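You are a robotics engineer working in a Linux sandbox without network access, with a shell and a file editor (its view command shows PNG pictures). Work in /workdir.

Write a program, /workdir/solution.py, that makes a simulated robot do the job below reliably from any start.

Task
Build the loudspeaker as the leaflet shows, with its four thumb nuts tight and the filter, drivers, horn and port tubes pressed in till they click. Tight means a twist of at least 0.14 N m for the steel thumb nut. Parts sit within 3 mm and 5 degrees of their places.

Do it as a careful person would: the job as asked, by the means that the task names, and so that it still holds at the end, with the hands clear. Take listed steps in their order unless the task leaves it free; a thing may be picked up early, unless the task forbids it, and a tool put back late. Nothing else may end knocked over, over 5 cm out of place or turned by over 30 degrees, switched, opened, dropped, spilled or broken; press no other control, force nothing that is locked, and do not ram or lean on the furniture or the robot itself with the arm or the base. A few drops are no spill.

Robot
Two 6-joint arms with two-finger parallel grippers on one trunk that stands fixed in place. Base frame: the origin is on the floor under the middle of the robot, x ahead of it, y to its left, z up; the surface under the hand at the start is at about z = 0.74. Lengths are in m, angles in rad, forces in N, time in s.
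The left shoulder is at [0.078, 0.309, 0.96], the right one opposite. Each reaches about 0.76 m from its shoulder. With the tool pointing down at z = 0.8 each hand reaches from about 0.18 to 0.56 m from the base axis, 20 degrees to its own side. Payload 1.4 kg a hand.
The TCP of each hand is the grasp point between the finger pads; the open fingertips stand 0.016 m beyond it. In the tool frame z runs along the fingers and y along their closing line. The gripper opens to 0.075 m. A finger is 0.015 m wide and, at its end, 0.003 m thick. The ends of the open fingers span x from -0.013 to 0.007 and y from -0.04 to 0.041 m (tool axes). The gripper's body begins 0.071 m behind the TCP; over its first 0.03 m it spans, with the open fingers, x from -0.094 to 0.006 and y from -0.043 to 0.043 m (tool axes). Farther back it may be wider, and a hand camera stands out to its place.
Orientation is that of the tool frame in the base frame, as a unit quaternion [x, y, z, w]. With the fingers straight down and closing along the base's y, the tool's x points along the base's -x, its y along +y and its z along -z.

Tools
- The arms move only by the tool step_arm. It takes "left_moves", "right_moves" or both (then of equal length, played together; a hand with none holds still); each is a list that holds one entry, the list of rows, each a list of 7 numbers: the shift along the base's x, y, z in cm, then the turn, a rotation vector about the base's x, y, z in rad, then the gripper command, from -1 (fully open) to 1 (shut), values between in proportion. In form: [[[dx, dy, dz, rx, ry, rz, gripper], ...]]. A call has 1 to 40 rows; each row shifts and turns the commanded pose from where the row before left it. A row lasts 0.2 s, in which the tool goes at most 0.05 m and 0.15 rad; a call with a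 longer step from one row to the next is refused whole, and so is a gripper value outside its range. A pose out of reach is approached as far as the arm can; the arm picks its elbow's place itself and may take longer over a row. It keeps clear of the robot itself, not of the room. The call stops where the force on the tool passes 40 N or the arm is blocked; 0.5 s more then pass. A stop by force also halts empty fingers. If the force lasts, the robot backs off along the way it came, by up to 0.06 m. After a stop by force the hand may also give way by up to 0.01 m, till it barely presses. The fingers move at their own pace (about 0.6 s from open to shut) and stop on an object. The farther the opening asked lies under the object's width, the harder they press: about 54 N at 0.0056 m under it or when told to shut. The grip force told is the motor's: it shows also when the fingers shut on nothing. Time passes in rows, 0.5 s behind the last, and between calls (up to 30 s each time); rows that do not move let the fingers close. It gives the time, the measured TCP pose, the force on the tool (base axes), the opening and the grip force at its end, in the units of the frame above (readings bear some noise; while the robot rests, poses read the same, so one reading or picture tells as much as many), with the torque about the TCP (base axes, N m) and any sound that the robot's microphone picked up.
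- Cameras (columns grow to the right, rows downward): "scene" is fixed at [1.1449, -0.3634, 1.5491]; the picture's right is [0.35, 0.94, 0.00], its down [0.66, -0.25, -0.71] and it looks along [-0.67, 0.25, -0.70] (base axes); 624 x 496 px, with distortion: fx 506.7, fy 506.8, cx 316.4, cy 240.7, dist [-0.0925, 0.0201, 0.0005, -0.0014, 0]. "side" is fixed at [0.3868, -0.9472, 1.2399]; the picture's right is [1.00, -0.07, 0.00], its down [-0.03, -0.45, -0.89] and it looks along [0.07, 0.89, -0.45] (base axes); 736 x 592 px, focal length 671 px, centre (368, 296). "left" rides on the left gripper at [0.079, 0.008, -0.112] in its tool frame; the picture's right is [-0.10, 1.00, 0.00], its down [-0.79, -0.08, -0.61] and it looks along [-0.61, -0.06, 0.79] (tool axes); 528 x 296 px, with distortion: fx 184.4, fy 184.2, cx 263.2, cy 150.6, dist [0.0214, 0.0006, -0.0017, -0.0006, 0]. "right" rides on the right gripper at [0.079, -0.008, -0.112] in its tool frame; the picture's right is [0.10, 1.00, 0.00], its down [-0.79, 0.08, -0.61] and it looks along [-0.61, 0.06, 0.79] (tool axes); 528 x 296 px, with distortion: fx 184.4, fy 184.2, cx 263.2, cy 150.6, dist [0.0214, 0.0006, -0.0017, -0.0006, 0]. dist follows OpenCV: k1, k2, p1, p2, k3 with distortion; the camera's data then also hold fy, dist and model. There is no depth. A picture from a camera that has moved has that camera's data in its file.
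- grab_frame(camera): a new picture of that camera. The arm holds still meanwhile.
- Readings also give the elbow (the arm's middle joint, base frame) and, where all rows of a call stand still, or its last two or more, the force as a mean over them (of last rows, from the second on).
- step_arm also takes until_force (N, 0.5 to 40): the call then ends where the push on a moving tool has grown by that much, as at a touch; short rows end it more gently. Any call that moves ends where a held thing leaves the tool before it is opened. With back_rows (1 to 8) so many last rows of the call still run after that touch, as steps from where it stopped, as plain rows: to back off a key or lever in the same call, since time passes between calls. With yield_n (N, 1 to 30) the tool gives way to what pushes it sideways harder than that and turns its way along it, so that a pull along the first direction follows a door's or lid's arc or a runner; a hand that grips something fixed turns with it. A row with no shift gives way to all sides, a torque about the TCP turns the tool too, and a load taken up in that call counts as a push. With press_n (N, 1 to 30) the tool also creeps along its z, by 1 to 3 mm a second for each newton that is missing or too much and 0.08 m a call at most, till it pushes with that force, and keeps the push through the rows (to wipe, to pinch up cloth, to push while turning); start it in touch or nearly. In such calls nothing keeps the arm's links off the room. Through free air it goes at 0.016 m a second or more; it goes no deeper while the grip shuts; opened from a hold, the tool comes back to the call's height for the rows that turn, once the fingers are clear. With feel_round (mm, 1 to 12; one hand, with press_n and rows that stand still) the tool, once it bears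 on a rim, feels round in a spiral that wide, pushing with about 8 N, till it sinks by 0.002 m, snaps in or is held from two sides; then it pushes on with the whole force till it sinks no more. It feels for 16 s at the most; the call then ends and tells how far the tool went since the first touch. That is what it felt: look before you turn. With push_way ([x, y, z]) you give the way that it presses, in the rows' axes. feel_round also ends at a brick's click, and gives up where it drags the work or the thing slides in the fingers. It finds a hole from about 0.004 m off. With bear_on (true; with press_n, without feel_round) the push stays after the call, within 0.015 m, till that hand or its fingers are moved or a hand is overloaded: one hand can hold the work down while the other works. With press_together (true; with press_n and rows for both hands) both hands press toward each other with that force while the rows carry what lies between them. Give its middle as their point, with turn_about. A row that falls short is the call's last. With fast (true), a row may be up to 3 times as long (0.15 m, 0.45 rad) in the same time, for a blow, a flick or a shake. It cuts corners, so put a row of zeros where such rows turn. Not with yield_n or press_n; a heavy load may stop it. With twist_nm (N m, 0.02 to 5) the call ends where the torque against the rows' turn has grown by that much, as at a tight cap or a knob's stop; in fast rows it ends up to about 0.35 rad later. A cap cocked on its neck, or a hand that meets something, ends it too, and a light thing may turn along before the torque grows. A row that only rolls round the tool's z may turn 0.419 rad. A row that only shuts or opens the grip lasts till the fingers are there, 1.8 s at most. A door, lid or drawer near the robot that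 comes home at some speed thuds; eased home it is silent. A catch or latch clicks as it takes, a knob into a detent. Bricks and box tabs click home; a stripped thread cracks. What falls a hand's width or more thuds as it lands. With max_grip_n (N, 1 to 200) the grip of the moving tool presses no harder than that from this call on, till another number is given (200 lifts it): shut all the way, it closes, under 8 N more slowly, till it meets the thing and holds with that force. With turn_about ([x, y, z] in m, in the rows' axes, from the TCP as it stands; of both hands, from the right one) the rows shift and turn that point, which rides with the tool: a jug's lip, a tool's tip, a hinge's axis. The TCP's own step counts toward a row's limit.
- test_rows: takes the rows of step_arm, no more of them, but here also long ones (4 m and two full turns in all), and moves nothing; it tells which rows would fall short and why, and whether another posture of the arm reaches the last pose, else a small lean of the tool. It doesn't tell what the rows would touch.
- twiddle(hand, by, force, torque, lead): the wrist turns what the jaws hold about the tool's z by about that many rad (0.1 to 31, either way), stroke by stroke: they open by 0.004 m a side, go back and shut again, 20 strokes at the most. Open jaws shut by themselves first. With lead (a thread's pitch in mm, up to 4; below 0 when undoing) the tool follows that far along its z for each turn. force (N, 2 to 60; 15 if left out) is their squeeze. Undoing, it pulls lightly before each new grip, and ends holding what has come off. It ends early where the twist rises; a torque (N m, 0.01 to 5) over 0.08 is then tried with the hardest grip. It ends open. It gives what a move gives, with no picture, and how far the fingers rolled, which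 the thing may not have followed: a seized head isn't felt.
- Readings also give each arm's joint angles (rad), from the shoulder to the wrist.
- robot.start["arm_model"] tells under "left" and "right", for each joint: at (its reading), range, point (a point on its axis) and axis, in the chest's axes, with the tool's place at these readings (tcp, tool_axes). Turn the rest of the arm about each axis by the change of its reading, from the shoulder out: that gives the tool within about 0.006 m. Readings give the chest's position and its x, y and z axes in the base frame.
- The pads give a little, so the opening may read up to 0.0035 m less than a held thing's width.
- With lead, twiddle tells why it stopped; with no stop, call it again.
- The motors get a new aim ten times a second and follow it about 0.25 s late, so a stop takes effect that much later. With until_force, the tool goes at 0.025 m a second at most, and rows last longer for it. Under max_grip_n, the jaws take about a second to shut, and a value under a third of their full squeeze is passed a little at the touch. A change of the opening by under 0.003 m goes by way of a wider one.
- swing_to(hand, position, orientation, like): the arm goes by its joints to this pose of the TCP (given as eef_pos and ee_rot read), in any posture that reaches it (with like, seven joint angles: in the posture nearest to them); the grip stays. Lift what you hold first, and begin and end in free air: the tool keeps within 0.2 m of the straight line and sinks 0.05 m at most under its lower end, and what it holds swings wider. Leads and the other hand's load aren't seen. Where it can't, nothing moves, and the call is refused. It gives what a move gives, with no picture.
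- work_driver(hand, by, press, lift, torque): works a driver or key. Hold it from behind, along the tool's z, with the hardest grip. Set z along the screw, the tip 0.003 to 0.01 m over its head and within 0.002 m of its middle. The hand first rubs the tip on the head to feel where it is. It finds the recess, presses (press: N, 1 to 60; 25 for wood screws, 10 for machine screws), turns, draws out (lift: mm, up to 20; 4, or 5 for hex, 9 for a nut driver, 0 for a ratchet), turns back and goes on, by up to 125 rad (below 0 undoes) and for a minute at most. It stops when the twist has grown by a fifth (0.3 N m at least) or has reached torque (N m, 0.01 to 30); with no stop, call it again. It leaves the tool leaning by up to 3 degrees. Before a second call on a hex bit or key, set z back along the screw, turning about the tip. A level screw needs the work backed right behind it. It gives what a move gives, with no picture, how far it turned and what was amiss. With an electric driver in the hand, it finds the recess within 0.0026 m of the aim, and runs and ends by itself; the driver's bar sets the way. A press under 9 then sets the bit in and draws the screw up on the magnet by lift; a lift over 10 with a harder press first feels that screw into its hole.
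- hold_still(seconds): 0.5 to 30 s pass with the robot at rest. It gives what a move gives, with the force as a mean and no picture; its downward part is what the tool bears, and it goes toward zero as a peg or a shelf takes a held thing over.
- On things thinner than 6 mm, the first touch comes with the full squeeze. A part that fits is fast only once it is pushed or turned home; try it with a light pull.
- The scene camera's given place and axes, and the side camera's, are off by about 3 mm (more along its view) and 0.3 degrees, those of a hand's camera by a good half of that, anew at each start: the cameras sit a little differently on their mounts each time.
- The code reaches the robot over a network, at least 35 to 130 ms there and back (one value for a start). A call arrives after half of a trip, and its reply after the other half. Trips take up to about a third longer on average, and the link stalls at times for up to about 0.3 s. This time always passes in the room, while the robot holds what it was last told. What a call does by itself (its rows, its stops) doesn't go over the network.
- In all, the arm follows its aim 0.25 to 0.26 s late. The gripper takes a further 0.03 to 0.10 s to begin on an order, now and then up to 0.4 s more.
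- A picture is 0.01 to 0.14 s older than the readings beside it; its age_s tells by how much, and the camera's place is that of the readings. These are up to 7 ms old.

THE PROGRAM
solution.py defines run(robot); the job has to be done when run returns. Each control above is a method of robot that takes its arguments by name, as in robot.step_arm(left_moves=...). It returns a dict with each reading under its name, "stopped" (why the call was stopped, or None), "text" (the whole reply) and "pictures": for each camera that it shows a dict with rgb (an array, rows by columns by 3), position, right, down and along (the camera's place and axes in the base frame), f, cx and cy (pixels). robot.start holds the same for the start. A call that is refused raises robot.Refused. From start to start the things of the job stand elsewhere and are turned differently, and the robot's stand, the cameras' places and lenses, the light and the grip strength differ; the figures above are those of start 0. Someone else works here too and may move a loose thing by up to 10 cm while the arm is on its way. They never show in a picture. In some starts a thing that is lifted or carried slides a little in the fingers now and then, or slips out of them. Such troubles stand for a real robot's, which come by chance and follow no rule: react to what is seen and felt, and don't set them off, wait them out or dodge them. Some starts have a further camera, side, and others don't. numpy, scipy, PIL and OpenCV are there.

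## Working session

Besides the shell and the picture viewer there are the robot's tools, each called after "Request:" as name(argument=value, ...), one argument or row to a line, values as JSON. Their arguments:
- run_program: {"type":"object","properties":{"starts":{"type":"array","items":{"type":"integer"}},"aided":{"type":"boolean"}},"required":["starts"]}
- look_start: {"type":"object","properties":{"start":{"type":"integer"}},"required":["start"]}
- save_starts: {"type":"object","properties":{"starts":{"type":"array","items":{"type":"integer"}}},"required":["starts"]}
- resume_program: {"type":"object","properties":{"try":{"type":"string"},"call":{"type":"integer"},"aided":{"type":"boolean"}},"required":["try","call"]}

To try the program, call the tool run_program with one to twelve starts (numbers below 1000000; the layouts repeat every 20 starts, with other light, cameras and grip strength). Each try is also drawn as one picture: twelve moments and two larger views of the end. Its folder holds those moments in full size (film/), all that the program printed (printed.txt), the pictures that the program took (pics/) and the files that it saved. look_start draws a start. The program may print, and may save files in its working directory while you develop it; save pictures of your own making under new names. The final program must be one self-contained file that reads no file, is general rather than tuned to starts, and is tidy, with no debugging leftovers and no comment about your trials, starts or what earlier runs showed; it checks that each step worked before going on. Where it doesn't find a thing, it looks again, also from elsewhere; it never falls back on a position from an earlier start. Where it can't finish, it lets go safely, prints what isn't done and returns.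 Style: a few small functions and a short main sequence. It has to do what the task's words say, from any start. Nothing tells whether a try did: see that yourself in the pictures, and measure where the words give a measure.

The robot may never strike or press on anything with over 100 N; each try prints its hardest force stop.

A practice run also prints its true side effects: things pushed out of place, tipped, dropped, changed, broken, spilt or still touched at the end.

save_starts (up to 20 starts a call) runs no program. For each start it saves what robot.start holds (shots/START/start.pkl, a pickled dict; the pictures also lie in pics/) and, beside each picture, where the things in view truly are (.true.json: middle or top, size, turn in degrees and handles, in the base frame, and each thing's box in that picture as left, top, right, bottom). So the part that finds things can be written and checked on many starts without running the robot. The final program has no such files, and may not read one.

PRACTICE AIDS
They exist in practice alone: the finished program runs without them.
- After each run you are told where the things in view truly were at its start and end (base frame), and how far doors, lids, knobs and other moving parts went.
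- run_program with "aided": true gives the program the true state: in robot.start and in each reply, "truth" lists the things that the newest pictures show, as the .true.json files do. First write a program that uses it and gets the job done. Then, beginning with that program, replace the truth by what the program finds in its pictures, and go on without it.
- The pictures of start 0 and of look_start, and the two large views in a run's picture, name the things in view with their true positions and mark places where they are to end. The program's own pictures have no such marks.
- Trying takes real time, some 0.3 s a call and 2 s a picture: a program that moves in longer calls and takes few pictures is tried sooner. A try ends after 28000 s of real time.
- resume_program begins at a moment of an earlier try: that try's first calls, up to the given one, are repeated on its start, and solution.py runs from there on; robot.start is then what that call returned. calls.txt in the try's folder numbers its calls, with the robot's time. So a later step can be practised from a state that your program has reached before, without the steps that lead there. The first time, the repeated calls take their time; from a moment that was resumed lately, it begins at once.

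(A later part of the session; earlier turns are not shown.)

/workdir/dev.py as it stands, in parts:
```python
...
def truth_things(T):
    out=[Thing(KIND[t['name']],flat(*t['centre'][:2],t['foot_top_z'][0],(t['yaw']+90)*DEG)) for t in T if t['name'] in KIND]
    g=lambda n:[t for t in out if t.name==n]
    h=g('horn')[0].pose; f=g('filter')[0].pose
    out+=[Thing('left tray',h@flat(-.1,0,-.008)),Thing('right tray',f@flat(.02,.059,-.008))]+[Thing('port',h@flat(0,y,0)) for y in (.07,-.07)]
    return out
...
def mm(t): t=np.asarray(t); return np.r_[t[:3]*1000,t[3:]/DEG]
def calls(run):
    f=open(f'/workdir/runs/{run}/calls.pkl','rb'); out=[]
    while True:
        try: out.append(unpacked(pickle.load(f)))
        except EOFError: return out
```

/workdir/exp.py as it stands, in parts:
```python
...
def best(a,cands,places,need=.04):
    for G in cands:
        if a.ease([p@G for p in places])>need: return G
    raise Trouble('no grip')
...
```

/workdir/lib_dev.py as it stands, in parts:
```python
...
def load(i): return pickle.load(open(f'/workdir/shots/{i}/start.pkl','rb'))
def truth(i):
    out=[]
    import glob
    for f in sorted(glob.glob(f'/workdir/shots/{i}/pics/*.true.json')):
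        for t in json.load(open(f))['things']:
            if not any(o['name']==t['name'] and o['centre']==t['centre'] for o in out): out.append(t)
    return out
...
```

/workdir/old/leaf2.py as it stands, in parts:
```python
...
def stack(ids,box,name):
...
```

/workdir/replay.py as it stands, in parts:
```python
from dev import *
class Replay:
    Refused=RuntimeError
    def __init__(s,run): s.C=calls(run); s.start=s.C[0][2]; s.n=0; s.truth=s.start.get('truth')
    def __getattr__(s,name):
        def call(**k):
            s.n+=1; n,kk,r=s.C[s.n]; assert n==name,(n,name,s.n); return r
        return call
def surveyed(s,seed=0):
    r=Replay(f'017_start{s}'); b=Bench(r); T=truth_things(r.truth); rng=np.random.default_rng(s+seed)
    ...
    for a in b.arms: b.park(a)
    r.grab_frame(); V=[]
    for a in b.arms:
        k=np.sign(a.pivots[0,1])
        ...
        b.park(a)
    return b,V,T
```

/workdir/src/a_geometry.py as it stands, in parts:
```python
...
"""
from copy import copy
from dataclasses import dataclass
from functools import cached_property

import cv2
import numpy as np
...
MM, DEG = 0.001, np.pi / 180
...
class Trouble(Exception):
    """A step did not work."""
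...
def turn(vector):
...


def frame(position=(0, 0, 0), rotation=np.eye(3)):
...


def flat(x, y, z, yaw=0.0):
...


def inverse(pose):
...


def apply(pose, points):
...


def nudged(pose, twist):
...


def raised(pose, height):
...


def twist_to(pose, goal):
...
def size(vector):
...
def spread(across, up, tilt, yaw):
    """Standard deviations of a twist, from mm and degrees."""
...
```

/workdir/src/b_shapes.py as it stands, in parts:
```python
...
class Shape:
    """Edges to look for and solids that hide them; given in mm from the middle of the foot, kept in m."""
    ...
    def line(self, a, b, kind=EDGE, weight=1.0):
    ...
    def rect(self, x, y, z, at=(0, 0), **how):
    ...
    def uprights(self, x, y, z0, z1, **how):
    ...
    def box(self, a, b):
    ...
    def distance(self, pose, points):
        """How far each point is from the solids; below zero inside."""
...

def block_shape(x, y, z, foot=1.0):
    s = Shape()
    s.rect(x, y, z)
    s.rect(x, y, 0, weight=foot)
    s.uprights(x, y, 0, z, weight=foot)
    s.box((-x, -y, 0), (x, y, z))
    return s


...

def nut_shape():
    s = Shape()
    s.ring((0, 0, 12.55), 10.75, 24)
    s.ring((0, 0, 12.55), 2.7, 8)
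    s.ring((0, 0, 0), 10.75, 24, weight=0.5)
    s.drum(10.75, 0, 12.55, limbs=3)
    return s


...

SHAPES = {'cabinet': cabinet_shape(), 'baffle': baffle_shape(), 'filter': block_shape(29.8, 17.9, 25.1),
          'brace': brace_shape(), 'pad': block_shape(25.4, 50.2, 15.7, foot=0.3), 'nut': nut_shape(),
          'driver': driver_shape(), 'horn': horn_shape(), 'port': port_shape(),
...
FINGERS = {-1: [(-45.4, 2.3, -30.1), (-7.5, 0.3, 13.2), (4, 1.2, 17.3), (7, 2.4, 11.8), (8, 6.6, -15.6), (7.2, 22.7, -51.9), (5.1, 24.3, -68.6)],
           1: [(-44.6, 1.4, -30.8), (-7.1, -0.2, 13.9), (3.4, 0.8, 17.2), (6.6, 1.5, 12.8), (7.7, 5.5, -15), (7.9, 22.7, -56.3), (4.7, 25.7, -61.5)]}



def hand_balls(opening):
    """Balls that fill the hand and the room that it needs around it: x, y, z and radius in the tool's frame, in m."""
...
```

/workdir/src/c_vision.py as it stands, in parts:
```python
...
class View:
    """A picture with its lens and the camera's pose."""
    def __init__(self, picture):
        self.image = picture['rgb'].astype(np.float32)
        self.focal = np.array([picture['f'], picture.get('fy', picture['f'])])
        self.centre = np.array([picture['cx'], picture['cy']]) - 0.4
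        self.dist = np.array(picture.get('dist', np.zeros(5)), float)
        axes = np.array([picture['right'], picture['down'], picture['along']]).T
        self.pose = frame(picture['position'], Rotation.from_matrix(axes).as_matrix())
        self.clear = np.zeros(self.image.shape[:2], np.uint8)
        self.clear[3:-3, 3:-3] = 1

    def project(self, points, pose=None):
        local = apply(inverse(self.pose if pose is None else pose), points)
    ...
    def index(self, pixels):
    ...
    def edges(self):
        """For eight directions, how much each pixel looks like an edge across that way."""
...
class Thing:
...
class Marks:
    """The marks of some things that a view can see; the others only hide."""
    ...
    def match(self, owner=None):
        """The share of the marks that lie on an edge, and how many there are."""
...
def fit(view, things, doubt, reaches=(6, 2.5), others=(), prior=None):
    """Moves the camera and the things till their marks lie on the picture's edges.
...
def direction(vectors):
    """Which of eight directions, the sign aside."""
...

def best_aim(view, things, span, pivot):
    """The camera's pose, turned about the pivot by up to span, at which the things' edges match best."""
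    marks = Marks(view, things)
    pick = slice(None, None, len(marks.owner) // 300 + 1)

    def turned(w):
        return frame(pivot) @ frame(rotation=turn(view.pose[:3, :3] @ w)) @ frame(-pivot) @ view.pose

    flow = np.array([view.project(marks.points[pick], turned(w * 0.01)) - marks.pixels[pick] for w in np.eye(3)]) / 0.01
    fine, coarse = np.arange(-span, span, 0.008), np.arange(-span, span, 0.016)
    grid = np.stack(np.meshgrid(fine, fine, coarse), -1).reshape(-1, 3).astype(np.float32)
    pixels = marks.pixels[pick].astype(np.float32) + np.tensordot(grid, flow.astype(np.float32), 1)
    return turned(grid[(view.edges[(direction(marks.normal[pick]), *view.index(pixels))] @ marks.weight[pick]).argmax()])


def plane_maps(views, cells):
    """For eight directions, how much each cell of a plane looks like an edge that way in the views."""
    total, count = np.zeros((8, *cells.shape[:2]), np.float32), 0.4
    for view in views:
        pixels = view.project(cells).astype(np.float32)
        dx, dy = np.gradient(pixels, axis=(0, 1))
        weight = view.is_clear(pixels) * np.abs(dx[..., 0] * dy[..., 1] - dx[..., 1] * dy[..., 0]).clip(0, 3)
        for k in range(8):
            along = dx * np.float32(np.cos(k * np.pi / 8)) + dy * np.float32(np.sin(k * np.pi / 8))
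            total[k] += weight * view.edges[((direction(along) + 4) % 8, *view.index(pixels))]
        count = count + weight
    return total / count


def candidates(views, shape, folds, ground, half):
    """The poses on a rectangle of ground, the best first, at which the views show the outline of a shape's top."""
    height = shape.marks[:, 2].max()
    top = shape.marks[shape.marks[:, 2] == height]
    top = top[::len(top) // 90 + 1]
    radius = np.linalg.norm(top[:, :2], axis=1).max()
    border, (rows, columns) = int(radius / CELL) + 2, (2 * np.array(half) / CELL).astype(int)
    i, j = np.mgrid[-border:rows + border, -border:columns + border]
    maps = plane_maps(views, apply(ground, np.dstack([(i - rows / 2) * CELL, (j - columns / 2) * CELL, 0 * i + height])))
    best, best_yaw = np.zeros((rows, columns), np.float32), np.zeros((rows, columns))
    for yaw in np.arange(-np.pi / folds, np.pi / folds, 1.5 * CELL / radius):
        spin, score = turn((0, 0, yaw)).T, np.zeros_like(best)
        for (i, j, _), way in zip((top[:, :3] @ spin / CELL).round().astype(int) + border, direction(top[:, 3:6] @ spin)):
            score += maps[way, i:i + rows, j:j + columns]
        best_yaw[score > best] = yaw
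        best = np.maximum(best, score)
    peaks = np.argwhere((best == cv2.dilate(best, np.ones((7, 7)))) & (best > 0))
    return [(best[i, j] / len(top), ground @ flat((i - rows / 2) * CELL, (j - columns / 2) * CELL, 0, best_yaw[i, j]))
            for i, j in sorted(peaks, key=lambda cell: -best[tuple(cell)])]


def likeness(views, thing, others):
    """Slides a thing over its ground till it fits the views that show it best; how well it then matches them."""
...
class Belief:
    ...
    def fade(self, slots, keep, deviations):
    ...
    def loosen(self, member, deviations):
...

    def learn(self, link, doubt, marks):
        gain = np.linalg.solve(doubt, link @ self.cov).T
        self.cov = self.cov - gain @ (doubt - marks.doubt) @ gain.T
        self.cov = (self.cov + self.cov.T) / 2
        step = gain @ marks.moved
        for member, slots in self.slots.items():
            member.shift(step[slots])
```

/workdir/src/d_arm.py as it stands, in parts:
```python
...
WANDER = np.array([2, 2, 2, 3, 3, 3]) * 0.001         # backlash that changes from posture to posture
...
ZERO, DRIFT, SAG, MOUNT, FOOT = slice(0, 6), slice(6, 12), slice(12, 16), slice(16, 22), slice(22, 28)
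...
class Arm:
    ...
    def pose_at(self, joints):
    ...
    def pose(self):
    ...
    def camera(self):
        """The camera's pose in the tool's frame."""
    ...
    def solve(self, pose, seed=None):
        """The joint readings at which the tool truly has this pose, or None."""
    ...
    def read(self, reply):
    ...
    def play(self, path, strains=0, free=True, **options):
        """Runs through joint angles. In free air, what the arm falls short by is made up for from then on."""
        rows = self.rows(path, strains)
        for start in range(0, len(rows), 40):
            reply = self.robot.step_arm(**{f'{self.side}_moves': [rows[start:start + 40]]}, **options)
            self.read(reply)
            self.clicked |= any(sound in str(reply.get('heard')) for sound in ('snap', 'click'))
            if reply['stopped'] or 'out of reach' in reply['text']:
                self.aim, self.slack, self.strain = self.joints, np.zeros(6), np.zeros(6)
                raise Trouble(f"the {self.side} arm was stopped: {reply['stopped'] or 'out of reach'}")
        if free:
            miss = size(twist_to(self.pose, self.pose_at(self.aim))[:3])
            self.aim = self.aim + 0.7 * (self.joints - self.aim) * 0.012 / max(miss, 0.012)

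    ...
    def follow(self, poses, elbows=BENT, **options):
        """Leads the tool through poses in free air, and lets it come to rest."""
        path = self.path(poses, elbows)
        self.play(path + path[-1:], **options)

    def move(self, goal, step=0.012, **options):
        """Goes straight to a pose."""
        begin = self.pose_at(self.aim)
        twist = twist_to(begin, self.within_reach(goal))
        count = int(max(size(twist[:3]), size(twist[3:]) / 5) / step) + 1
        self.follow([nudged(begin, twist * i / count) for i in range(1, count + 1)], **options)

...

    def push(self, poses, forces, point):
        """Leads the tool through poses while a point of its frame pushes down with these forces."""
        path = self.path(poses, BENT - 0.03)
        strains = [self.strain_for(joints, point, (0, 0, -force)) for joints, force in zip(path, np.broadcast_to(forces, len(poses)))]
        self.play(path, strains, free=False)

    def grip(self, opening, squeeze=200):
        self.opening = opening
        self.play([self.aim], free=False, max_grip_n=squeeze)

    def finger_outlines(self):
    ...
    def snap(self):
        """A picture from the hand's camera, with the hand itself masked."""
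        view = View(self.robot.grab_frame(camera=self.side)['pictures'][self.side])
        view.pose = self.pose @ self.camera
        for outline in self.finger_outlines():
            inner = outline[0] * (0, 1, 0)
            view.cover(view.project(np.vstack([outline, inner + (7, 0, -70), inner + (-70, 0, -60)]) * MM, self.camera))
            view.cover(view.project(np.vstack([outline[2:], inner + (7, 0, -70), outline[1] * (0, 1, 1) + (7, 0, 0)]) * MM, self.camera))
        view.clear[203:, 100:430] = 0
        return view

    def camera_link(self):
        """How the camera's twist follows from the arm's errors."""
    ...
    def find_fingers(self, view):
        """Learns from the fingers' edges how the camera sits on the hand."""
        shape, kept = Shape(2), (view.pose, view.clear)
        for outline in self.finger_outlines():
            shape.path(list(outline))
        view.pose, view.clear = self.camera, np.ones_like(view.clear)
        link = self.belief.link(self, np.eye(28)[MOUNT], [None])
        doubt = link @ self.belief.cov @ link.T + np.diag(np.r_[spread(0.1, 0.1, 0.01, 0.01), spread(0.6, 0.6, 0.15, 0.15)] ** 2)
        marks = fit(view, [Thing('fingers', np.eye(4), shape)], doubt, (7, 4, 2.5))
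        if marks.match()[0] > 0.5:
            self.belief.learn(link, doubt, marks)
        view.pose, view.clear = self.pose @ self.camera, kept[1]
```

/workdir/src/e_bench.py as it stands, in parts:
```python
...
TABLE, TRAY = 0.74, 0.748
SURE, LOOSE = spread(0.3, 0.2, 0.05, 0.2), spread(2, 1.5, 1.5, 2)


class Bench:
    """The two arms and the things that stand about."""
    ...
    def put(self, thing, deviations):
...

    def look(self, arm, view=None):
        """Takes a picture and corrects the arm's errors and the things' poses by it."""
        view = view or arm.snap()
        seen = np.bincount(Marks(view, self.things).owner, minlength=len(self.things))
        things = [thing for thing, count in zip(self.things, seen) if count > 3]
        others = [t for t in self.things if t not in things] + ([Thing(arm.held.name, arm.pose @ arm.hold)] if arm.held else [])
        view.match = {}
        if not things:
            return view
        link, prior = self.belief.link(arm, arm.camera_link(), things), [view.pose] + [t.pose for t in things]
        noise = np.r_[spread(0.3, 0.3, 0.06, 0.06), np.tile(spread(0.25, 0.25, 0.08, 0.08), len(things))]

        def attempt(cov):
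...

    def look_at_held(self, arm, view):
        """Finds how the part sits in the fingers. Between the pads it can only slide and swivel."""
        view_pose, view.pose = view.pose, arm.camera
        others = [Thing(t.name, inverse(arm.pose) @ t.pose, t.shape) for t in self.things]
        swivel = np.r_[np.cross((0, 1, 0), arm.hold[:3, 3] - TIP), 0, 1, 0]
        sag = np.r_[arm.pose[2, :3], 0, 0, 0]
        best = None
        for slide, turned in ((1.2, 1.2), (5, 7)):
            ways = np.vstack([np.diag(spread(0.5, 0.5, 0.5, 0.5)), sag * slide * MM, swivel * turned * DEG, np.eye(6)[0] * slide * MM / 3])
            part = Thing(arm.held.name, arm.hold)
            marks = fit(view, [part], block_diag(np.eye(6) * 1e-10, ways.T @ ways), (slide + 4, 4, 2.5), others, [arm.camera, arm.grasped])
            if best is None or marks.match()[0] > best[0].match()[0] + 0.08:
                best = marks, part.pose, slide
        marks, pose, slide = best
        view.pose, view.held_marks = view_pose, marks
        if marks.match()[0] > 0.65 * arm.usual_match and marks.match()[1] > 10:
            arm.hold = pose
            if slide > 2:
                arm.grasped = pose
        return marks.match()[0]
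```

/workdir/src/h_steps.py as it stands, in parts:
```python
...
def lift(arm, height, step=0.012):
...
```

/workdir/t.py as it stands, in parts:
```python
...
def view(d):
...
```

```bash
cd /workdir; cp -r src old/src_016; cat t2.py; ls /tmp/*.pkl; python3 - <<'E'
import re
def sub(f,a,b):
    s=open(f).read(); assert s.count(a)==1,(f,a,s.count(a)); open(f,'w').write(s.replace(a,b))
# ---- shapes
sub('src/b_shapes.py','''def nut_shape():''','''def pad_shape():
    s, x, y, z, bevel = Shape(), 25.2, 50.05, 19.75, 3.8
    for level in (0, z):
        s.rect(x - bevel, y - bevel, level)
    for k in (1, -1):
        for level in (bevel, z - bevel):
            s.line((k * x, bevel - y, level), (k * x, y - bevel, level))
            s.line((bevel - x, k * y, level), (x - bevel, k * y, level))
    for inset in bevel * (1 - np.eye(3)):
        s.box(inset - (x, y, 0), (x, y, z) - inset)
    return s


def nut_shape():''')
sub('src/b_shapes.py','''def block_shape(x, y, z, foot=1.0):
    s = Shape()
    s.rect(x, y, z)
    s.rect(x, y, 0, weight=foot)
    s.uprights(x, y, 0, z, weight=foot)
''','''def block_shape(x, y, z):
    s = Shape()
    s.rect(x, y, z)
    s.rect(x, y, 0)
    s.uprights(x, y, 0, z)
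''')
sub('src/b_shapes.py',"'pad': block_shape(25.4, 50.2, 15.7, foot=0.3)","'pad': pad_shape()")
sub('src/b_shapes.py',"block_shape(29.8, 17.9, 25.1)","block_shape(29.9, 17.75, 24.95)")
sub('src/b_shapes.py',"-61.5)]}\n\n\n\n","-61.5)]}\n\n\n")
# ---- vision
s=open('src/c_vision.py').read()
a=s.index('def best_aim'); b=s.index('def plane_maps')
s=s[:a]+'''def best_step(view, marks, pixels_after, ranges):
    """Of a grid of steps in three directions, the one that lays the marks best on the picture's edges."""
    pick = slice(None, None, len(marks.owner) // 300 + 1)
    flow = np.array([(pixels_after(step) - marks.pixels)[pick] for step in np.eye(3) * 0.005], np.float32) / 0.005
    grid = np.stack(np.meshgrid(*ranges), -1).reshape(-1, 3).astype(np.float32)
    pixels = marks.pixels[pick].astype(np.float32) + np.tensordot(grid, flow, 1)
    return grid[(view.edges[(direction(marks.normal[pick]), *view.index(pixels))] @ marks.weight[pick]).argmax()].astype(float)


def best_aim(view, things, span, pivot):
    """The camera's pose, turned about the pivot by up to span, at which the things' edges match best."""
    def turned(step):
        return frame(pivot) @ frame(rotation=turn(view.pose[:3, :3] @ step)) @ frame(-pivot) @ view.pose

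    marks, fine = Marks(view, things), np.arange(-span, span, 0.008)
    return turned(best_step(view, marks, lambda step: view.project(marks.points, turned(step)), (fine, fine, fine[::2])))


def best_place(view, thing, others):
    """The pose close by at which a thing's edges match best."""
    def slid(step):
        return thing.pose @ flat(step[0], step[1], 0, step[2])

    marks, shifts = Marks(view, [thing], others), np.arange(-16, 17) * MM
    return slid(best_step(view, marks, lambda step: view.project(apply(slid(step), marks.local)), (shifts, shifts, np.arange(-6, 7, 2) * DEG)))


'''+s[b:]
s=s.replace('''    height = shape.marks[:, 2].max()
    top = shape.marks[shape.marks[:, 2] == height]
    top = top[::len(top) // 90 + 1]
    radius = np.linalg.norm(top[:, :2], axis=1).max()
''','''    top = shape.marks[(shape.marks[:, 2] > shape.marks[:, 2].max() - 0.005) & (shape.marks[:, 5] == 0)]
    top = top[::len(top) // 90 + 1]
    height, radius = top[:, 2].mean(), np.linalg.norm(top[:, :2], axis=1).max()
''')
open('src/c_vision.py','w').write(s)
E
```

```text
from dev import *
from lib_dev import save,grid,lab
from scipy.optimize import minimize
def looks(run):
    f=open(f'runs/{run}/looks.pkl','rb'); out={}
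    while True:
        try: l=pickle.load(f); out[l['n']]=l
        except EOFError: return out
def samples(name,runs,near=.09):
    out=[]
    for run in runs:
        C=calls(run); L=looks(run); T=None
        for n,c in enumerate(C):
            T=c[2].get('truth') or T
            if n in L and not L[n]['held'] and T:
                l=L[n]; tt=[t for t in truth_things(T) if t.name==name] if any('horn' in t['name'] for t in T) and any('filter' in t['name'] for t in T) else []
                if not tt: continue
                t=min(tt,key=lambda t:size(t.pose[:3,3]-l['tool'][:3,3]))
                if size(t.pose[:3,3]-l['tool'][:3,3])<near and n<190:
                    v=View(c[2]['pictures'][l['side']]); 
                    a=Arm(type('R',(),{'start':C[0][2]}),l['side'],Belief()); a.width=l['width']; a.robot=type('R',(),{'grab_frame':staticmethod(lambda camera:c[2])}); a.mount=l['mount']; a.errors[:]=0
                    v=a.snap(); v.pose=l['cam']; out.append((run,n,v,t.pose))
    return out
if __name__=='__main__':
    runs=[f'016_start{s}' for s in (20,22,24,26,28,29,31,33,35,37,39)]
    for name in ('pad','filter'):
        S=samples(name,runs); print(name,len(S)); pickle.dump([(r,n,(v.image.astype(np.uint8),v.focal,v.centre,v.dist,v.pose,v.clear),p) for r,n,v,p in S],open(f'/tmp/{name}.pkl','wb'))
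/tmp/el.pkl
/tmp/filter.pkl
/tmp/pad.pkl
```

```bash
cd /workdir; python3 - <<'E'
def sub(f,a,b):
    s=open(f).read(); assert s.count(a)==1,(f,a,s.count(a)); open(f,'w').write(s.replace(a,b))
f='src/d_arm.py'
sub(f,'''        """Runs through joint angles. In free air, what the arm falls short by is made up for from then on."""''',
'''        """Runs through joint angles, and tells why it was stopped. In free air, what it falls short by is made up for."""''')
sub(f,'''                raise Trouble(f"the {self.side} arm was stopped: {reply['stopped'] or 'out of reach'}")
''','''                return reply['stopped'] or 'out of reach'
''')
sub(f,'''        path = self.path(poses, elbows)
        self.play(path + path[-1:], **options)
''','''        path = self.path(poses, elbows)
        for _ in range(2):
            stop = self.play(path + path[-1:], **options)
            self.check_grip()
            if not stop:
                return
            path = path[np.argmin([size(joints - self.joints) for joints in path]):]
        raise Trouble(f'the {self.side} arm could not go on: {stop}')
''')
sub(f,'''    def push(self, poses, forces, point):
''','''    def lift(self, height, step=0.012):
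        pose = self.pose_at(self.aim)
        self.follow([raised(pose, up) for up in [*np.arange(step, height, step), height]])

    def push(self, poses, forces, point, **options):
''')
sub(f,'''        self.play(path, strains, free=False)

    def grip(self, opening, squeeze=200):
        self.opening = opening
        self.play([self.aim], free=False, max_grip_n=squeeze)
''','''        return self.play(path, strains, free=False, **options)

    def grip(self, opening, squeeze=200):
        self.opening = opening
        for _ in range(3):
            if not self.play([self.aim], free=False, max_grip_n=squeeze) and self.width > opening - 0.003:
                return

    @property
    def holds(self):
        """Whether the opening fits the part that the hand has taken. A brace that is still askew seems thicker."""
        return bool(self.held) and -3 < self.width / MM - KINDS[self.held.name].width < (7 if self.held.name == 'brace' else 3)

    def check_grip(self):
        if self.held and not self.holds:
            raise Trouble(f'the {self.held.name} is not in the fingers')
''')
sub(f,'''        view.clear[203:, 100:430] = 0
        return view
''','''        view.clear[203:, 100:430] = 0
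        return view
''')

f='src/e_bench.py'
s=open(f).read()
a=s.index('    def look(self, arm, view=None):'); b=s.index('    def look_at_held')
s=s[:a]+'''    def blockers(self, arm, but=()):
        """What may hide things from the arm's camera."""
        return [t for t in self.things if t not in but] + ([Thing(arm.held.name, arm.pose @ arm.hold)] if arm.held else [])

    def compare(self, arm, view, things, backlash=0):
        """Fits the camera and the things to a picture, beginning where they are believed to be."""
        belief, prior = copy(self.belief), [arm.pose @ arm.camera] + [t.pose for t in things]
        belief.cov = belief.cov.copy()
        belief.fade(belief.slots[arm][DRIFT], 1, backlash * WANDER)
        link = belief.link(arm, arm.camera_link(), things)
        noise = np.r_[spread(0.3, 0.3, 0.06, 0.06), np.tile(spread(0.25, 0.25, 0.08, 0.08), len(things))]
        doubt = link @ belief.cov @ link.T + np.diag(noise ** 2)
        unsure, view.pose = np.sqrt(np.diag(doubt)[3:6].max()), prior[0]
        if unsure > 0.01:
            view.pose = best_aim(view, things, min(3 * unsure, 0.13), apply(arm.pose, (0, 0, -0.2)))
        marks = fit(view, [copy(t) for t in things], doubt, (7, 4, 2.5) if unsure > 0.007 else (5, 2.5), self.blockers(arm, things), prior)
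        return Sight(marks, view.pose, belief.cov, link, doubt)

    def follow_stray(self, arm, view, thing):
        """Seeks a thing close by where it is believed to be; tells whether it is better seen elsewhere."""
        others = self.blockers(arm, [thing])
        here, there = copy(thing), Thing(thing.name, best_place(view, thing, others), thing.shape)
        old, new = (likeness([view], t, others) for t in (here, there))
        if new < max(old + 0.03, 0.7 * arm.usual_match) or size(there.pose[:3, 3] - here.pose[:3, 3]) < 0.0015:
            return False
        thing.pose = there.pose
        return bool(self.put(thing, STANDING))

    def look(self, arm, view=None, focus=None):
        """Takes a picture and corrects the arm's errors and the things' poses by it."""
        view = view or arm.snap()
        seen = np.bincount(Marks(view, self.things).owner, minlength=len(self.things))
        things, view.match = [thing for thing, count in zip(self.things, seen) if count > 3], {}
        if not things:
            return view
        sight = self.compare(arm, view, things)
        if sight.marks.match()[0] < 0.82 * arm.usual_match and sight.marks.match()[1] > 150:
            wider = self.compare(arm, view, things, 3)
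            sight = wider if wider.marks.match()[0] > sight.marks.match()[0] + 0.08 else sight
        view.pose = sight.camera
        doubtful = [t for i, t in enumerate(things) if t.name != 'cabinet' and sight.marks.match(i)[1] > 12
                    and (t is focus or sight.marks.match(i)[0] < 0.6 * arm.usual_match)]
        if arm.calibrated and any([self.follow_stray(arm, view, thing) for thing in doubtful]):
            sight = self.compare(arm, view, things)
        share, count = sight.marks.match()
        view.match, view.marks, view.good = {t: sight.marks.match(i) for i, t in enumerate(things)}, sight.marks, share > 0.72 * arm.usual_match
        if view.good:
            self.belief.learn(sight.link, sight.doubt, sight.marks, sight.cov)
        if count > 400:
            arm.usual_match += (0.5 if share > arm.usual_match else 0.05) * (share - arm.usual_match)
        view.pose = arm.pose @ arm.camera
        return view

    def sight(self, arm, thing):
        """Looks at a thing, more than once if need be; it has to be where it is believed to be."""
        for _ in range(3):
            view = self.look(arm, focus=thing)
            if view.good and view.match.get(thing, (0, 0))[0] > 0.6 * arm.usual_match:
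                return view
            self.belief.loosen(thing, STANDING)
            arm.lift(0.006)
        raise Trouble(f'the {thing.name} is not where it was')

'''+s[b:]
s=s.replace('''SURE, LOOSE = spread(0.3, 0.2, 0.05, 0.2), spread(2, 1.5, 1.5, 2)
''','''STANDING, LOOSE = spread(2, 0.3, 0.05, 2), spread(2, 1.5, 1.5, 2)
Sight = namedtuple('Sight', 'marks camera cov link doubt')
''')
open(f,'w').write(s)
sub('src/a_geometry.py','from copy import copy\n','from collections import namedtuple\nfrom copy import copy\n')
E
grep -n "SURE" src/*.py
```

```text
(no output)
```

```bash
cd /workdir; python3 - <<'E'
def sub(f,a,b):
    s=open(f).read(); assert s.count(a)==1,(f,a,s.count(a)); open(f,'w').write(s.replace(a,b))
f='src/e_bench.py'
s=open(f).read()
a=s.index('    def compare(self'); b=s.index('    def follow_stray')
s=s[:a]+'''    def compare(self, arm, view, things, backlash=0):
        """Fits the camera and the things to a picture. If they match poorly, the joints are allowed more backlash."""
        cov, drift = self.belief.cov.copy(), self.belief.slots[arm][DRIFT]
        cov[drift, drift] += (backlash * WANDER) ** 2
        link, prior = self.belief.link(arm, arm.camera_link(), things), [arm.pose @ arm.camera] + [t.pose for t in things]
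        noise = np.r_[spread(0.3, 0.3, 0.06, 0.06), np.tile(spread(0.25, 0.25, 0.08, 0.08), len(things))]
        doubt = link @ cov @ link.T + np.diag(noise ** 2)
        unsure, view.pose = np.sqrt(np.diag(doubt)[3:6].max()), prior[0]
        if unsure > 0.01:
            view.pose = best_aim(view, things, min(3 * unsure, 0.13), apply(arm.pose, (0, 0, -0.2)))
        marks = fit(view, [copy(t) for t in things], doubt, (7, 4, 2.5) if unsure > 0.007 else (5, 2.5), self.blockers(arm, things), prior)
        sight = Sight(*marks.match(), marks, view.pose, unsure, cov, link, doubt)
        if not backlash and sight.share < 0.82 * arm.usual_match and sight.count > 150:
            wider = self.compare(arm, view, things, 3)
            sight = wider if wider.share > sight.share + 0.08 else sight
        view.pose = sight.camera
        return sight

'''+s[b:]
a=s.index('        sight = self.compare(arm, view, things)\n        if sight.marks'); b=s.index('    def sight(self')
s=s[:a]+'''        sight = self.compare(arm, view, things)
        doubtful = [t for i, t in enumerate(things) if t.name != 'cabinet' and sight.marks.match(i)[1] > 12
                    and (t is focus or sight.marks.match(i)[0] < 0.6 * arm.usual_match)]
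        if sight.unsure < 0.01 and any([self.follow_stray(arm, view, thing) for thing in doubtful]):
            sight = self.compare(arm, view, things)
        view.match, view.marks = {t: sight.marks.match(i) for i, t in enumerate(things)}, sight.marks
        view.good = sight.share > (0.72 if sight.unsure < 0.02 else 0.85) * arm.usual_match
        if view.good:
            self.belief.learn(sight.cov, sight.link, sight.doubt, sight.marks)
        if view.good and sight.count > 400:
            arm.usual_match += (0.5 if sight.share > arm.usual_match else 0.05) * (sight.share - arm.usual_match)
        view.pose = arm.pose @ arm.camera
        return view

'''+s[b:]
s=s.replace("'marks camera cov link doubt'","'share count marks camera unsure cov link doubt'")
s=s.replace("things, view.match = [thing for thing, count in zip(self.things, seen) if count > 3], {}","things = [thing for thing, count in zip(self.things, seen) if count > 3]")
open(f,'w').write(s)
sub('src/c_vision.py','''    def learn(self, link, doubt, marks):
        gain = np.linalg.solve(doubt, link @ self.cov).T
        self.cov = self.cov - gain @ (doubt - marks.doubt) @ gain.T
        self.cov = (self.cov + self.cov.T) / 2
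''','''    def learn(self, cov, link, doubt, marks):
        gain = np.linalg.solve(doubt, link @ cov).T
        cov = cov - gain @ (doubt - marks.doubt) @ gain.T
        self.cov = (cov + cov.T) / 2
''')
sub('src/c_vision.py','''        self.clear[3:-3, 3:-3] = 1
''','''        self.clear[3:-3, 3:-3] = 1
        self.match, self.good = {}, False
''')
sub('src/d_arm.py','self.belief.learn(link, doubt, marks)','self.belief.learn(self.belief.cov, link, doubt, marks)')
sub('src/a_geometry.py','from functools import cached_property\n','from functools import cached_property\nfrom itertools import islice\n')
open('src/g_find.py','w').write('''# ---------------------------------------------------------------- finding things

def seek(views, model, ground, half, known, count=1):
    """Where on a rectangle of ground the views best show things like the model, clear of those already known."""
    def apart(pose, things):
        return all(t.shape.distance(t.pose, [apply(pose, (0, 0, 0.006))])[0] > 0.004 for t in things)

    folds = KINDS[model.name].folds if model.name in KINDS else 2
    likely, found = [], []
    for score, pose in islice((c for c in candidates(views, model.shape, folds, ground, half) if apart(c[1], known)), count + 5):
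        thing = Thing(model.name, pose, model.shape)
        thing.likeness = likeness(views, thing, known)
        thing.worth = thing.likeness * score ** 0.3
        likely.append(thing)
    for thing in sorted(likely, key=lambda t: -t.worth):
        if thing.likeness > 0.5 and apart(thing.pose, found):
            found.append(thing)
    return found[:count]
''')
E
cat > t.py <<'E'
from replay import *
from lib_dev import load,truth
import time
G=flat(.525,-.06,.74),(.275,.56)
def one(tag,pic,T):
    v=View(pic); t0=time.time(); g=lambda n:[t for t in T if t.name==n][0]
    c=seek([v],Thing('cabinet',None),*G,[],2)
    out=[f"{t.likeness:.2f} {t.worth:.2f} {mm(twist_to(g('cabinet').pose,t.pose))[[0,1,5]]}" for t in c]
    b=seek([v],Thing('baffle',None),raised(G[0],.024),G[1],c[:1],1)
    print(tag,out,'|',[f"{t.likeness:.2f} {mm(twist_to(g('baffle').pose,t.pose))[[0,1,5]]}" for t in b],'%.1f'%(time.time()-t0))
for k in range(20): one(k,load(k)['pictures']['scene'],truth_things(truth(k)))
for s in range(40,50):
    C=calls(f'017_start{s}'); T=truth_things(C[0][2]['truth']); one(s,C[0][2]['pictures']['scene'],T)
E
python3 t.py
```

```text
0 ['0.82 0.43 [-2.3 -6.   0.4]', '0.51 0.23 [-122.8  -38.     0.2]'] | ['0.83 [-6.5 -6.1  0.7]'] 2.9
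1 ['0.78 0.34 [-0.6 -9.2 -0. ]', '0.60 0.23 [125.  431.9 -90.3]'] | [] 3.8
2 ['0.79 0.36 [-1.4 -0.8  0. ]'] | ['0.82 [-0.6  0.6 -0.1]'] 3.0
3 ['0.55 0.23 [ 3.  -4.7 -0.5]'] | ['0.53 [ -49.9 -247.   179.8]'] 3.4
4 ['0.78 0.36 [ 7.2 -2.1 -0.6]'] | ['0.81 [ 7.9  0.8 -0.1]'] 3.1
5 [] | ['0.62 [ 1.1 -1.7  0.4]'] 2.8
6 ['0.78 0.37 [-3.2 -2.7  0.2]'] | ['0.60 [298.5 448.1 -88.1]'] 2.8
7 ['0.78 0.37 [-1.7  1.8  0.1]'] | ['0.75 [-0.6  5.  -0.2]'] 3.2
8 ['0.81 0.36 [-5.8 -4.2  0.5]'] | ['0.82 [-5.3 -3.6  0.2]'] 4.5
9 ['0.80 0.35 [-0.5 -3.2 -0. ]'] | ['0.74 [ 0.9 -1.1 -0.1]'] 5.0
10 ['0.84 0.40 [-1.7 -1.9  0.2]'] | ['0.85 [-4.3  1.1 -0.2]'] 4.0
11 [] | ['0.62 [-8.4  1.   0.6]'] 3.4
12 ['0.83 0.39 [ 3.7 -0.3  0.1]'] | ['0.86 [ 4.3 -1.8  0.3]'] 2.7
13 [] | ['0.66 [ 402.2  -97.9 -179.8]'] 2.7
14 ['0.80 0.37 [-2.4  2.8 -0. ]'] | ['0.82 [-1.8  4.7  0.5]'] 2.7
15 ['0.70 0.29 [-3.   4.7 -0.4]'] | ['0.55 [ 85.1 424.4 -90.1]'] 2.7
16 ['0.65 0.28 [-2.6 -2.1 -0. ]'] | [] 2.7
17 ['0.83 0.41 [-0.  -0.6 -0.4]'] | ['0.83 [0.8 0.8 0.1]'] 2.5
18 ['0.81 0.37 [ 1.8 -5.1  0.1]'] | ['0.74 [ 2.5 -2.8 -0.2]'] 2.4
19 ['0.81 0.37 [-0.5  2.3 -0.3]'] | ['0.87 [-0.3  4.6  0.1]'] 2.6
40 ['0.78 0.37 [-7.1  0.1  0.1]'] | [] 2.4
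41 ['0.74 0.32 [ 1.5 -3.5 -0. ]'] | ['0.77 [ 3.9 -0.2  0.1]'] 2.9
42 [] | ['0.66 [-4.6 -5.1 -0.1]'] 2.6
43 ['0.82 0.38 [ 4.6  4.1 -0.6]', '0.56 0.24 [-122.5  -24.9   -0.6]'] | ['0.80 [-2.5  4.2 -0.2]'] 2.8
44 ['0.80 0.37 [-1.6  0.1 -0.4]'] | ['0.84 [-1.8  3.   0.1]'] 2.8
45 ['0.85 0.41 [ 8.9  2.1 -0.2]'] | ['0.83 [9.6 0.6 0.6]'] 2.1
46 ['0.76 0.32 [-6.2 -0.9  0.4]'] | ['0.67 [-4.3 -0.4 -0.5]'] 2.5
47 ['0.73 0.31 [-0.4  0.7  0.3]', '0.67 0.25 [126.6 368.6 -90.1]'] | ['0.55 [  89.8 -370.4  -88.6]'] 2.2
48 ['0.79 0.37 [ 0.8 -4.4  0.4]'] | ['0.75 [ 0.6 -5.6  0.1]'] 2.6
49 ['0.75 0.34 [-4.1 -4.   0.2]'] | ['0.79 [-2.4 -3.6  0.2]'] 2.8
```

```bash
cd /workdir; cat > t.py <<'E'
from replay import *
import time
rng=np.random.default_rng(1)
LO=((.38,.15,.96,-20,22),(.42,.33,.95,-5,28),(.48,.40,.92,-15,30),(.5,.25,.92,20,28),(.38,.33,.9,0,12))
res=[]
for s in range(40,50):
    C=calls(f'017_start{s}'); T=truth_things(C[0][2]['truth']); g=lambda n:[t for t in T if t.name==n][0]
    idx=[i for i,c in enumerate(C) if c[0]=='grab_frame' and c[1]['camera']!='scene']
    for side in ('left','right'):
        I=[i for i in idx if C[i][1]['camera']==side]; row=[]
        for j,i in enumerate(I):
          if j in(0,1,3):
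           for withb in (0,1):
            R=type('R',(),{'start':C[0][2],'grab_frame':staticmethod(lambda camera,i=i:C[i][2])}); b=Bench(R); a=getattr(b,side)
            e=rng.normal(size=6)*spread(4,0,0,.3)
            b.put(Thing('cabinet',nudged(g('cabinet').pose,e)),spread(5,.2,.05,.6))
            if withb: b.put(Thing('baffle',nudged(g('baffle').pose,e+rng.normal(size=6)*spread(2,0,0,.3))),spread(5,.2,.05,.6))
            a.read(C[i-1][2]); v=a.snap(); a.find_fingers(v); b.look(a,v)
            # true quality: how well the true other things match when the camera is put relative to the true cabinet
            w=copy(v); w.pose=g('cabinet').pose@inverse(b.things[0].pose)@v.pose
            m=fit(w,[copy(t) for t in T if 'tray' not in t.name and t.name!='cabinet'],np.diag(np.r_[spread(1,1,.3,.3),np.tile(spread(1,.1,.01,1),len(T)-3)]**2),(4,2.5),[g('cabinet')])
            row.append('%.2f%s/%.2f'%(v.marks.match()[0],'' if v.good else 'X',m.match()[0]))
        print(s,side[0],*row)
E
python3 t.py
```

```text
40 l 0.79/0.75 0.80/0.75 0.79/0.76 0.79/0.76 0.76/0.79 0.76/0.79
40 r 0.85/0.82 0.86/0.82 0.84/0.81 0.84/0.81 0.77/0.83 0.77/0.83
41 l 0.76/0.80 0.79/0.80 0.80/0.81 0.80/0.81 0.74/0.82 0.74/0.82
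41 r 0.80/0.80 0.82/0.80 0.79/0.78 0.80/0.78 0.76/0.81 0.76/0.81
42 l 0.76/0.78 0.80/0.78 0.81/0.80 0.81/0.80 0.75/0.79 0.75/0.78
42 r 0.74/0.69 0.77/0.69 0.74/0.67 0.77/0.68 0.63/0.75 0.59X/0.54
43 l 0.80/0.81 0.82/0.81 0.82/0.82 0.81/0.82 0.78/0.83 0.78/0.83
43 r 0.76/0.76 0.80/0.76 0.77/0.77 0.78/0.77 0.78/0.80 0.78/0.80
44 l 0.77/0.75 0.78/0.75 0.79/0.76 0.80/0.76 0.79/0.78 0.79/0.78
44 r 0.84/0.80 0.85/0.80 0.84/0.80 0.85/0.80 0.68/0.56 0.81/0.81
45 l 0.77/0.78 0.79/0.78 0.81/0.79 0.82/0.79 0.70/0.81 0.70/0.81
45 r 0.76/0.70 0.78/0.70 0.76/0.71 0.78/0.72 0.72/0.75 0.72/0.75
46 l 0.86/0.85 0.81/0.59 0.84/0.86 0.85/0.86 0.74/0.74 0.72/0.83
46 r 0.78/0.75 0.81/0.75 0.79/0.74 0.80/0.75 0.79/0.76 0.79/0.76
47 l 0.81/0.82 0.83/0.82 0.82/0.84 0.83/0.84 0.74/0.80 0.80/0.81
47 r 0.82/0.81 0.84/0.80 0.83/0.79 0.83/0.79 0.68/0.71 0.76/0.81
48 l 0.79/0.81 0.82/0.81 0.80/0.80 0.81/0.80 0.70/0.82 0.76/0.83
48 r 0.83/0.82 0.86/0.82 0.84/0.81 0.85/0.81 0.80/0.82 0.80/0.83
49 l 0.83/0.82 0.84/0.82 0.84/0.84 0.85/0.84 0.79/0.85 0.80/0.85
49 r 0.84/0.80 0.85/0.80 0.82/0.79 0.83/0.79 0.64/0.76 0.63/0.77
```

```bash
cd /workdir; python3 - <<'E'
def sub(f,a,b):
    s=open(f).read(); assert s.count(a)==1,(f,a,s.count(a)); open(f,'w').write(s.replace(a,b))
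sub('src/c_vision.py','''def best_place(''','''def best_stand(view, things):
    """The camera's pose, shifted level by up to 3 cm, at which the things' edges match best."""
    marks, shifts = Marks(view, things), np.arange(-30, 31, 1.5) * MM
    return frame(best_step(view, marks, lambda step: view.project(marks.points - step), (shifts, shifts, [0]))) @ view.pose


def best_place(''')
sub('src/e_bench.py','''        if unsure > 0.01:
            view.pose = best_aim(view, things, min(3 * unsure, 0.13), apply(arm.pose, (0, 0, -0.2)))
        marks = fit(view, [copy(t) for t in things], doubt, (7, 4, 2.5) if unsure > 0.007 else (5, 2.5), self.blockers(arm, things), prior)
''','''        others, copies = self.blockers(arm, things), [copy(t) for t in things]
        if unsure > 0.01:
            view.pose = best_aim(view, things, min(3 * unsure, 0.13), apply(arm.pose, (0, 0, -0.2)))
            fit(view, copies, doubt, (7, 4), others, prior)
            view.pose = best_stand(view, copies)
        marks = fit(view, copies, doubt, (7, 4, 2.5) if unsure > 0.007 else (5, 2.5), others, prior)
''')
E
sed -i 's/for withb in (0,1):/for withb in (0,0,1):/' t.py; python3 t.py
```

```text
40 l 0.79/0.75 0.79/0.75 0.80/0.75 0.79/0.76 0.79/0.76 0.79/0.76 0.76/0.79 0.76/0.79 0.76/0.79
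40 r 0.84/0.82 0.84/0.82 0.86/0.82 0.84/0.81 0.84/0.81 0.84/0.82 0.77/0.83 0.77/0.83 0.77/0.83
41 l 0.76/0.80 0.77/0.80 0.79/0.80 0.80/0.81 0.80/0.81 0.80/0.81 0.73/0.82 0.74/0.82 0.74/0.82
41 r 0.80/0.80 0.81/0.80 0.82/0.80 0.79/0.78 0.79/0.78 0.80/0.78 0.75/0.81 0.75/0.81 0.75/0.81
42 l 0.76/0.78 0.76/0.78 0.80/0.78 0.81/0.80 0.81/0.80 0.81/0.80 0.75/0.79 0.75/0.79 0.75/0.79
42 r 0.74/0.68 0.74/0.68 0.77/0.69 0.74/0.67 0.74/0.68 0.76/0.67 0.44X/0.45 0.59X/0.67 0.45X/0.53
43 l 0.80/0.81 0.80/0.81 0.82/0.81 0.82/0.82 0.82/0.82 0.81/0.82 0.78/0.83 0.78/0.83 0.78/0.83
43 r 0.76/0.76 0.76/0.76 0.80/0.76 0.77/0.77 0.77/0.76 0.78/0.77 0.78/0.80 0.79/0.80 0.78/0.80
44 l 0.77/0.75 0.77/0.75 0.78/0.75 0.79/0.76 0.79/0.76 0.80/0.76 0.79/0.78 0.79/0.78 0.79/0.78
44 r 0.84/0.80 0.84/0.80 0.85/0.80 0.84/0.80 0.84/0.80 0.85/0.80 0.86/0.81 0.86/0.81 0.86/0.81
45 l 0.77/0.78 0.77/0.78 0.79/0.78 0.81/0.79 0.81/0.79 0.82/0.79 0.70/0.81 0.70/0.81 0.75/0.81
45 r 0.76/0.70 0.76/0.70 0.78/0.70 0.76/0.71 0.76/0.71 0.78/0.72 0.72/0.75 0.69/0.75 0.71/0.75
46 l 0.86/0.85 0.86/0.85 0.87/0.85 0.84/0.85 0.84/0.86 0.85/0.86 0.84/0.87 0.85/0.87 0.85/0.87
46 r 0.78/0.75 0.78/0.75 0.81/0.75 0.79/0.74 0.79/0.74 0.80/0.75 0.56X/0.41 0.79/0.76 0.79/0.76
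47 l 0.81/0.82 0.81/0.82 0.83/0.82 0.82/0.84 0.82/0.84 0.83/0.84 0.80/0.82 0.80/0.82 0.80/0.82
47 r 0.82/0.80 0.82/0.81 0.84/0.81 0.83/0.79 0.83/0.79 0.83/0.79 0.73/0.77 0.77/0.81 0.69/0.71
48 l 0.79/0.81 0.79/0.81 0.82/0.81 0.80/0.80 0.80/0.80 0.81/0.79 0.76/0.81 0.76/0.81 0.76/0.81
48 r 0.83/0.82 0.83/0.82 0.86/0.82 0.84/0.81 0.84/0.81 0.85/0.81 0.80/0.83 0.80/0.83 0.80/0.83
49 l 0.83/0.82 0.83/0.82 0.84/0.82 0.84/0.84 0.84/0.84 0.85/0.84 0.79/0.85 0.79/0.85 0.79/0.85
49 r 0.85/0.80 0.84/0.80 0.85/0.80 0.82/0.79 0.82/0.79 0.82/0.79 0.81/0.82 0.81/0.82 0.81/0.82
```

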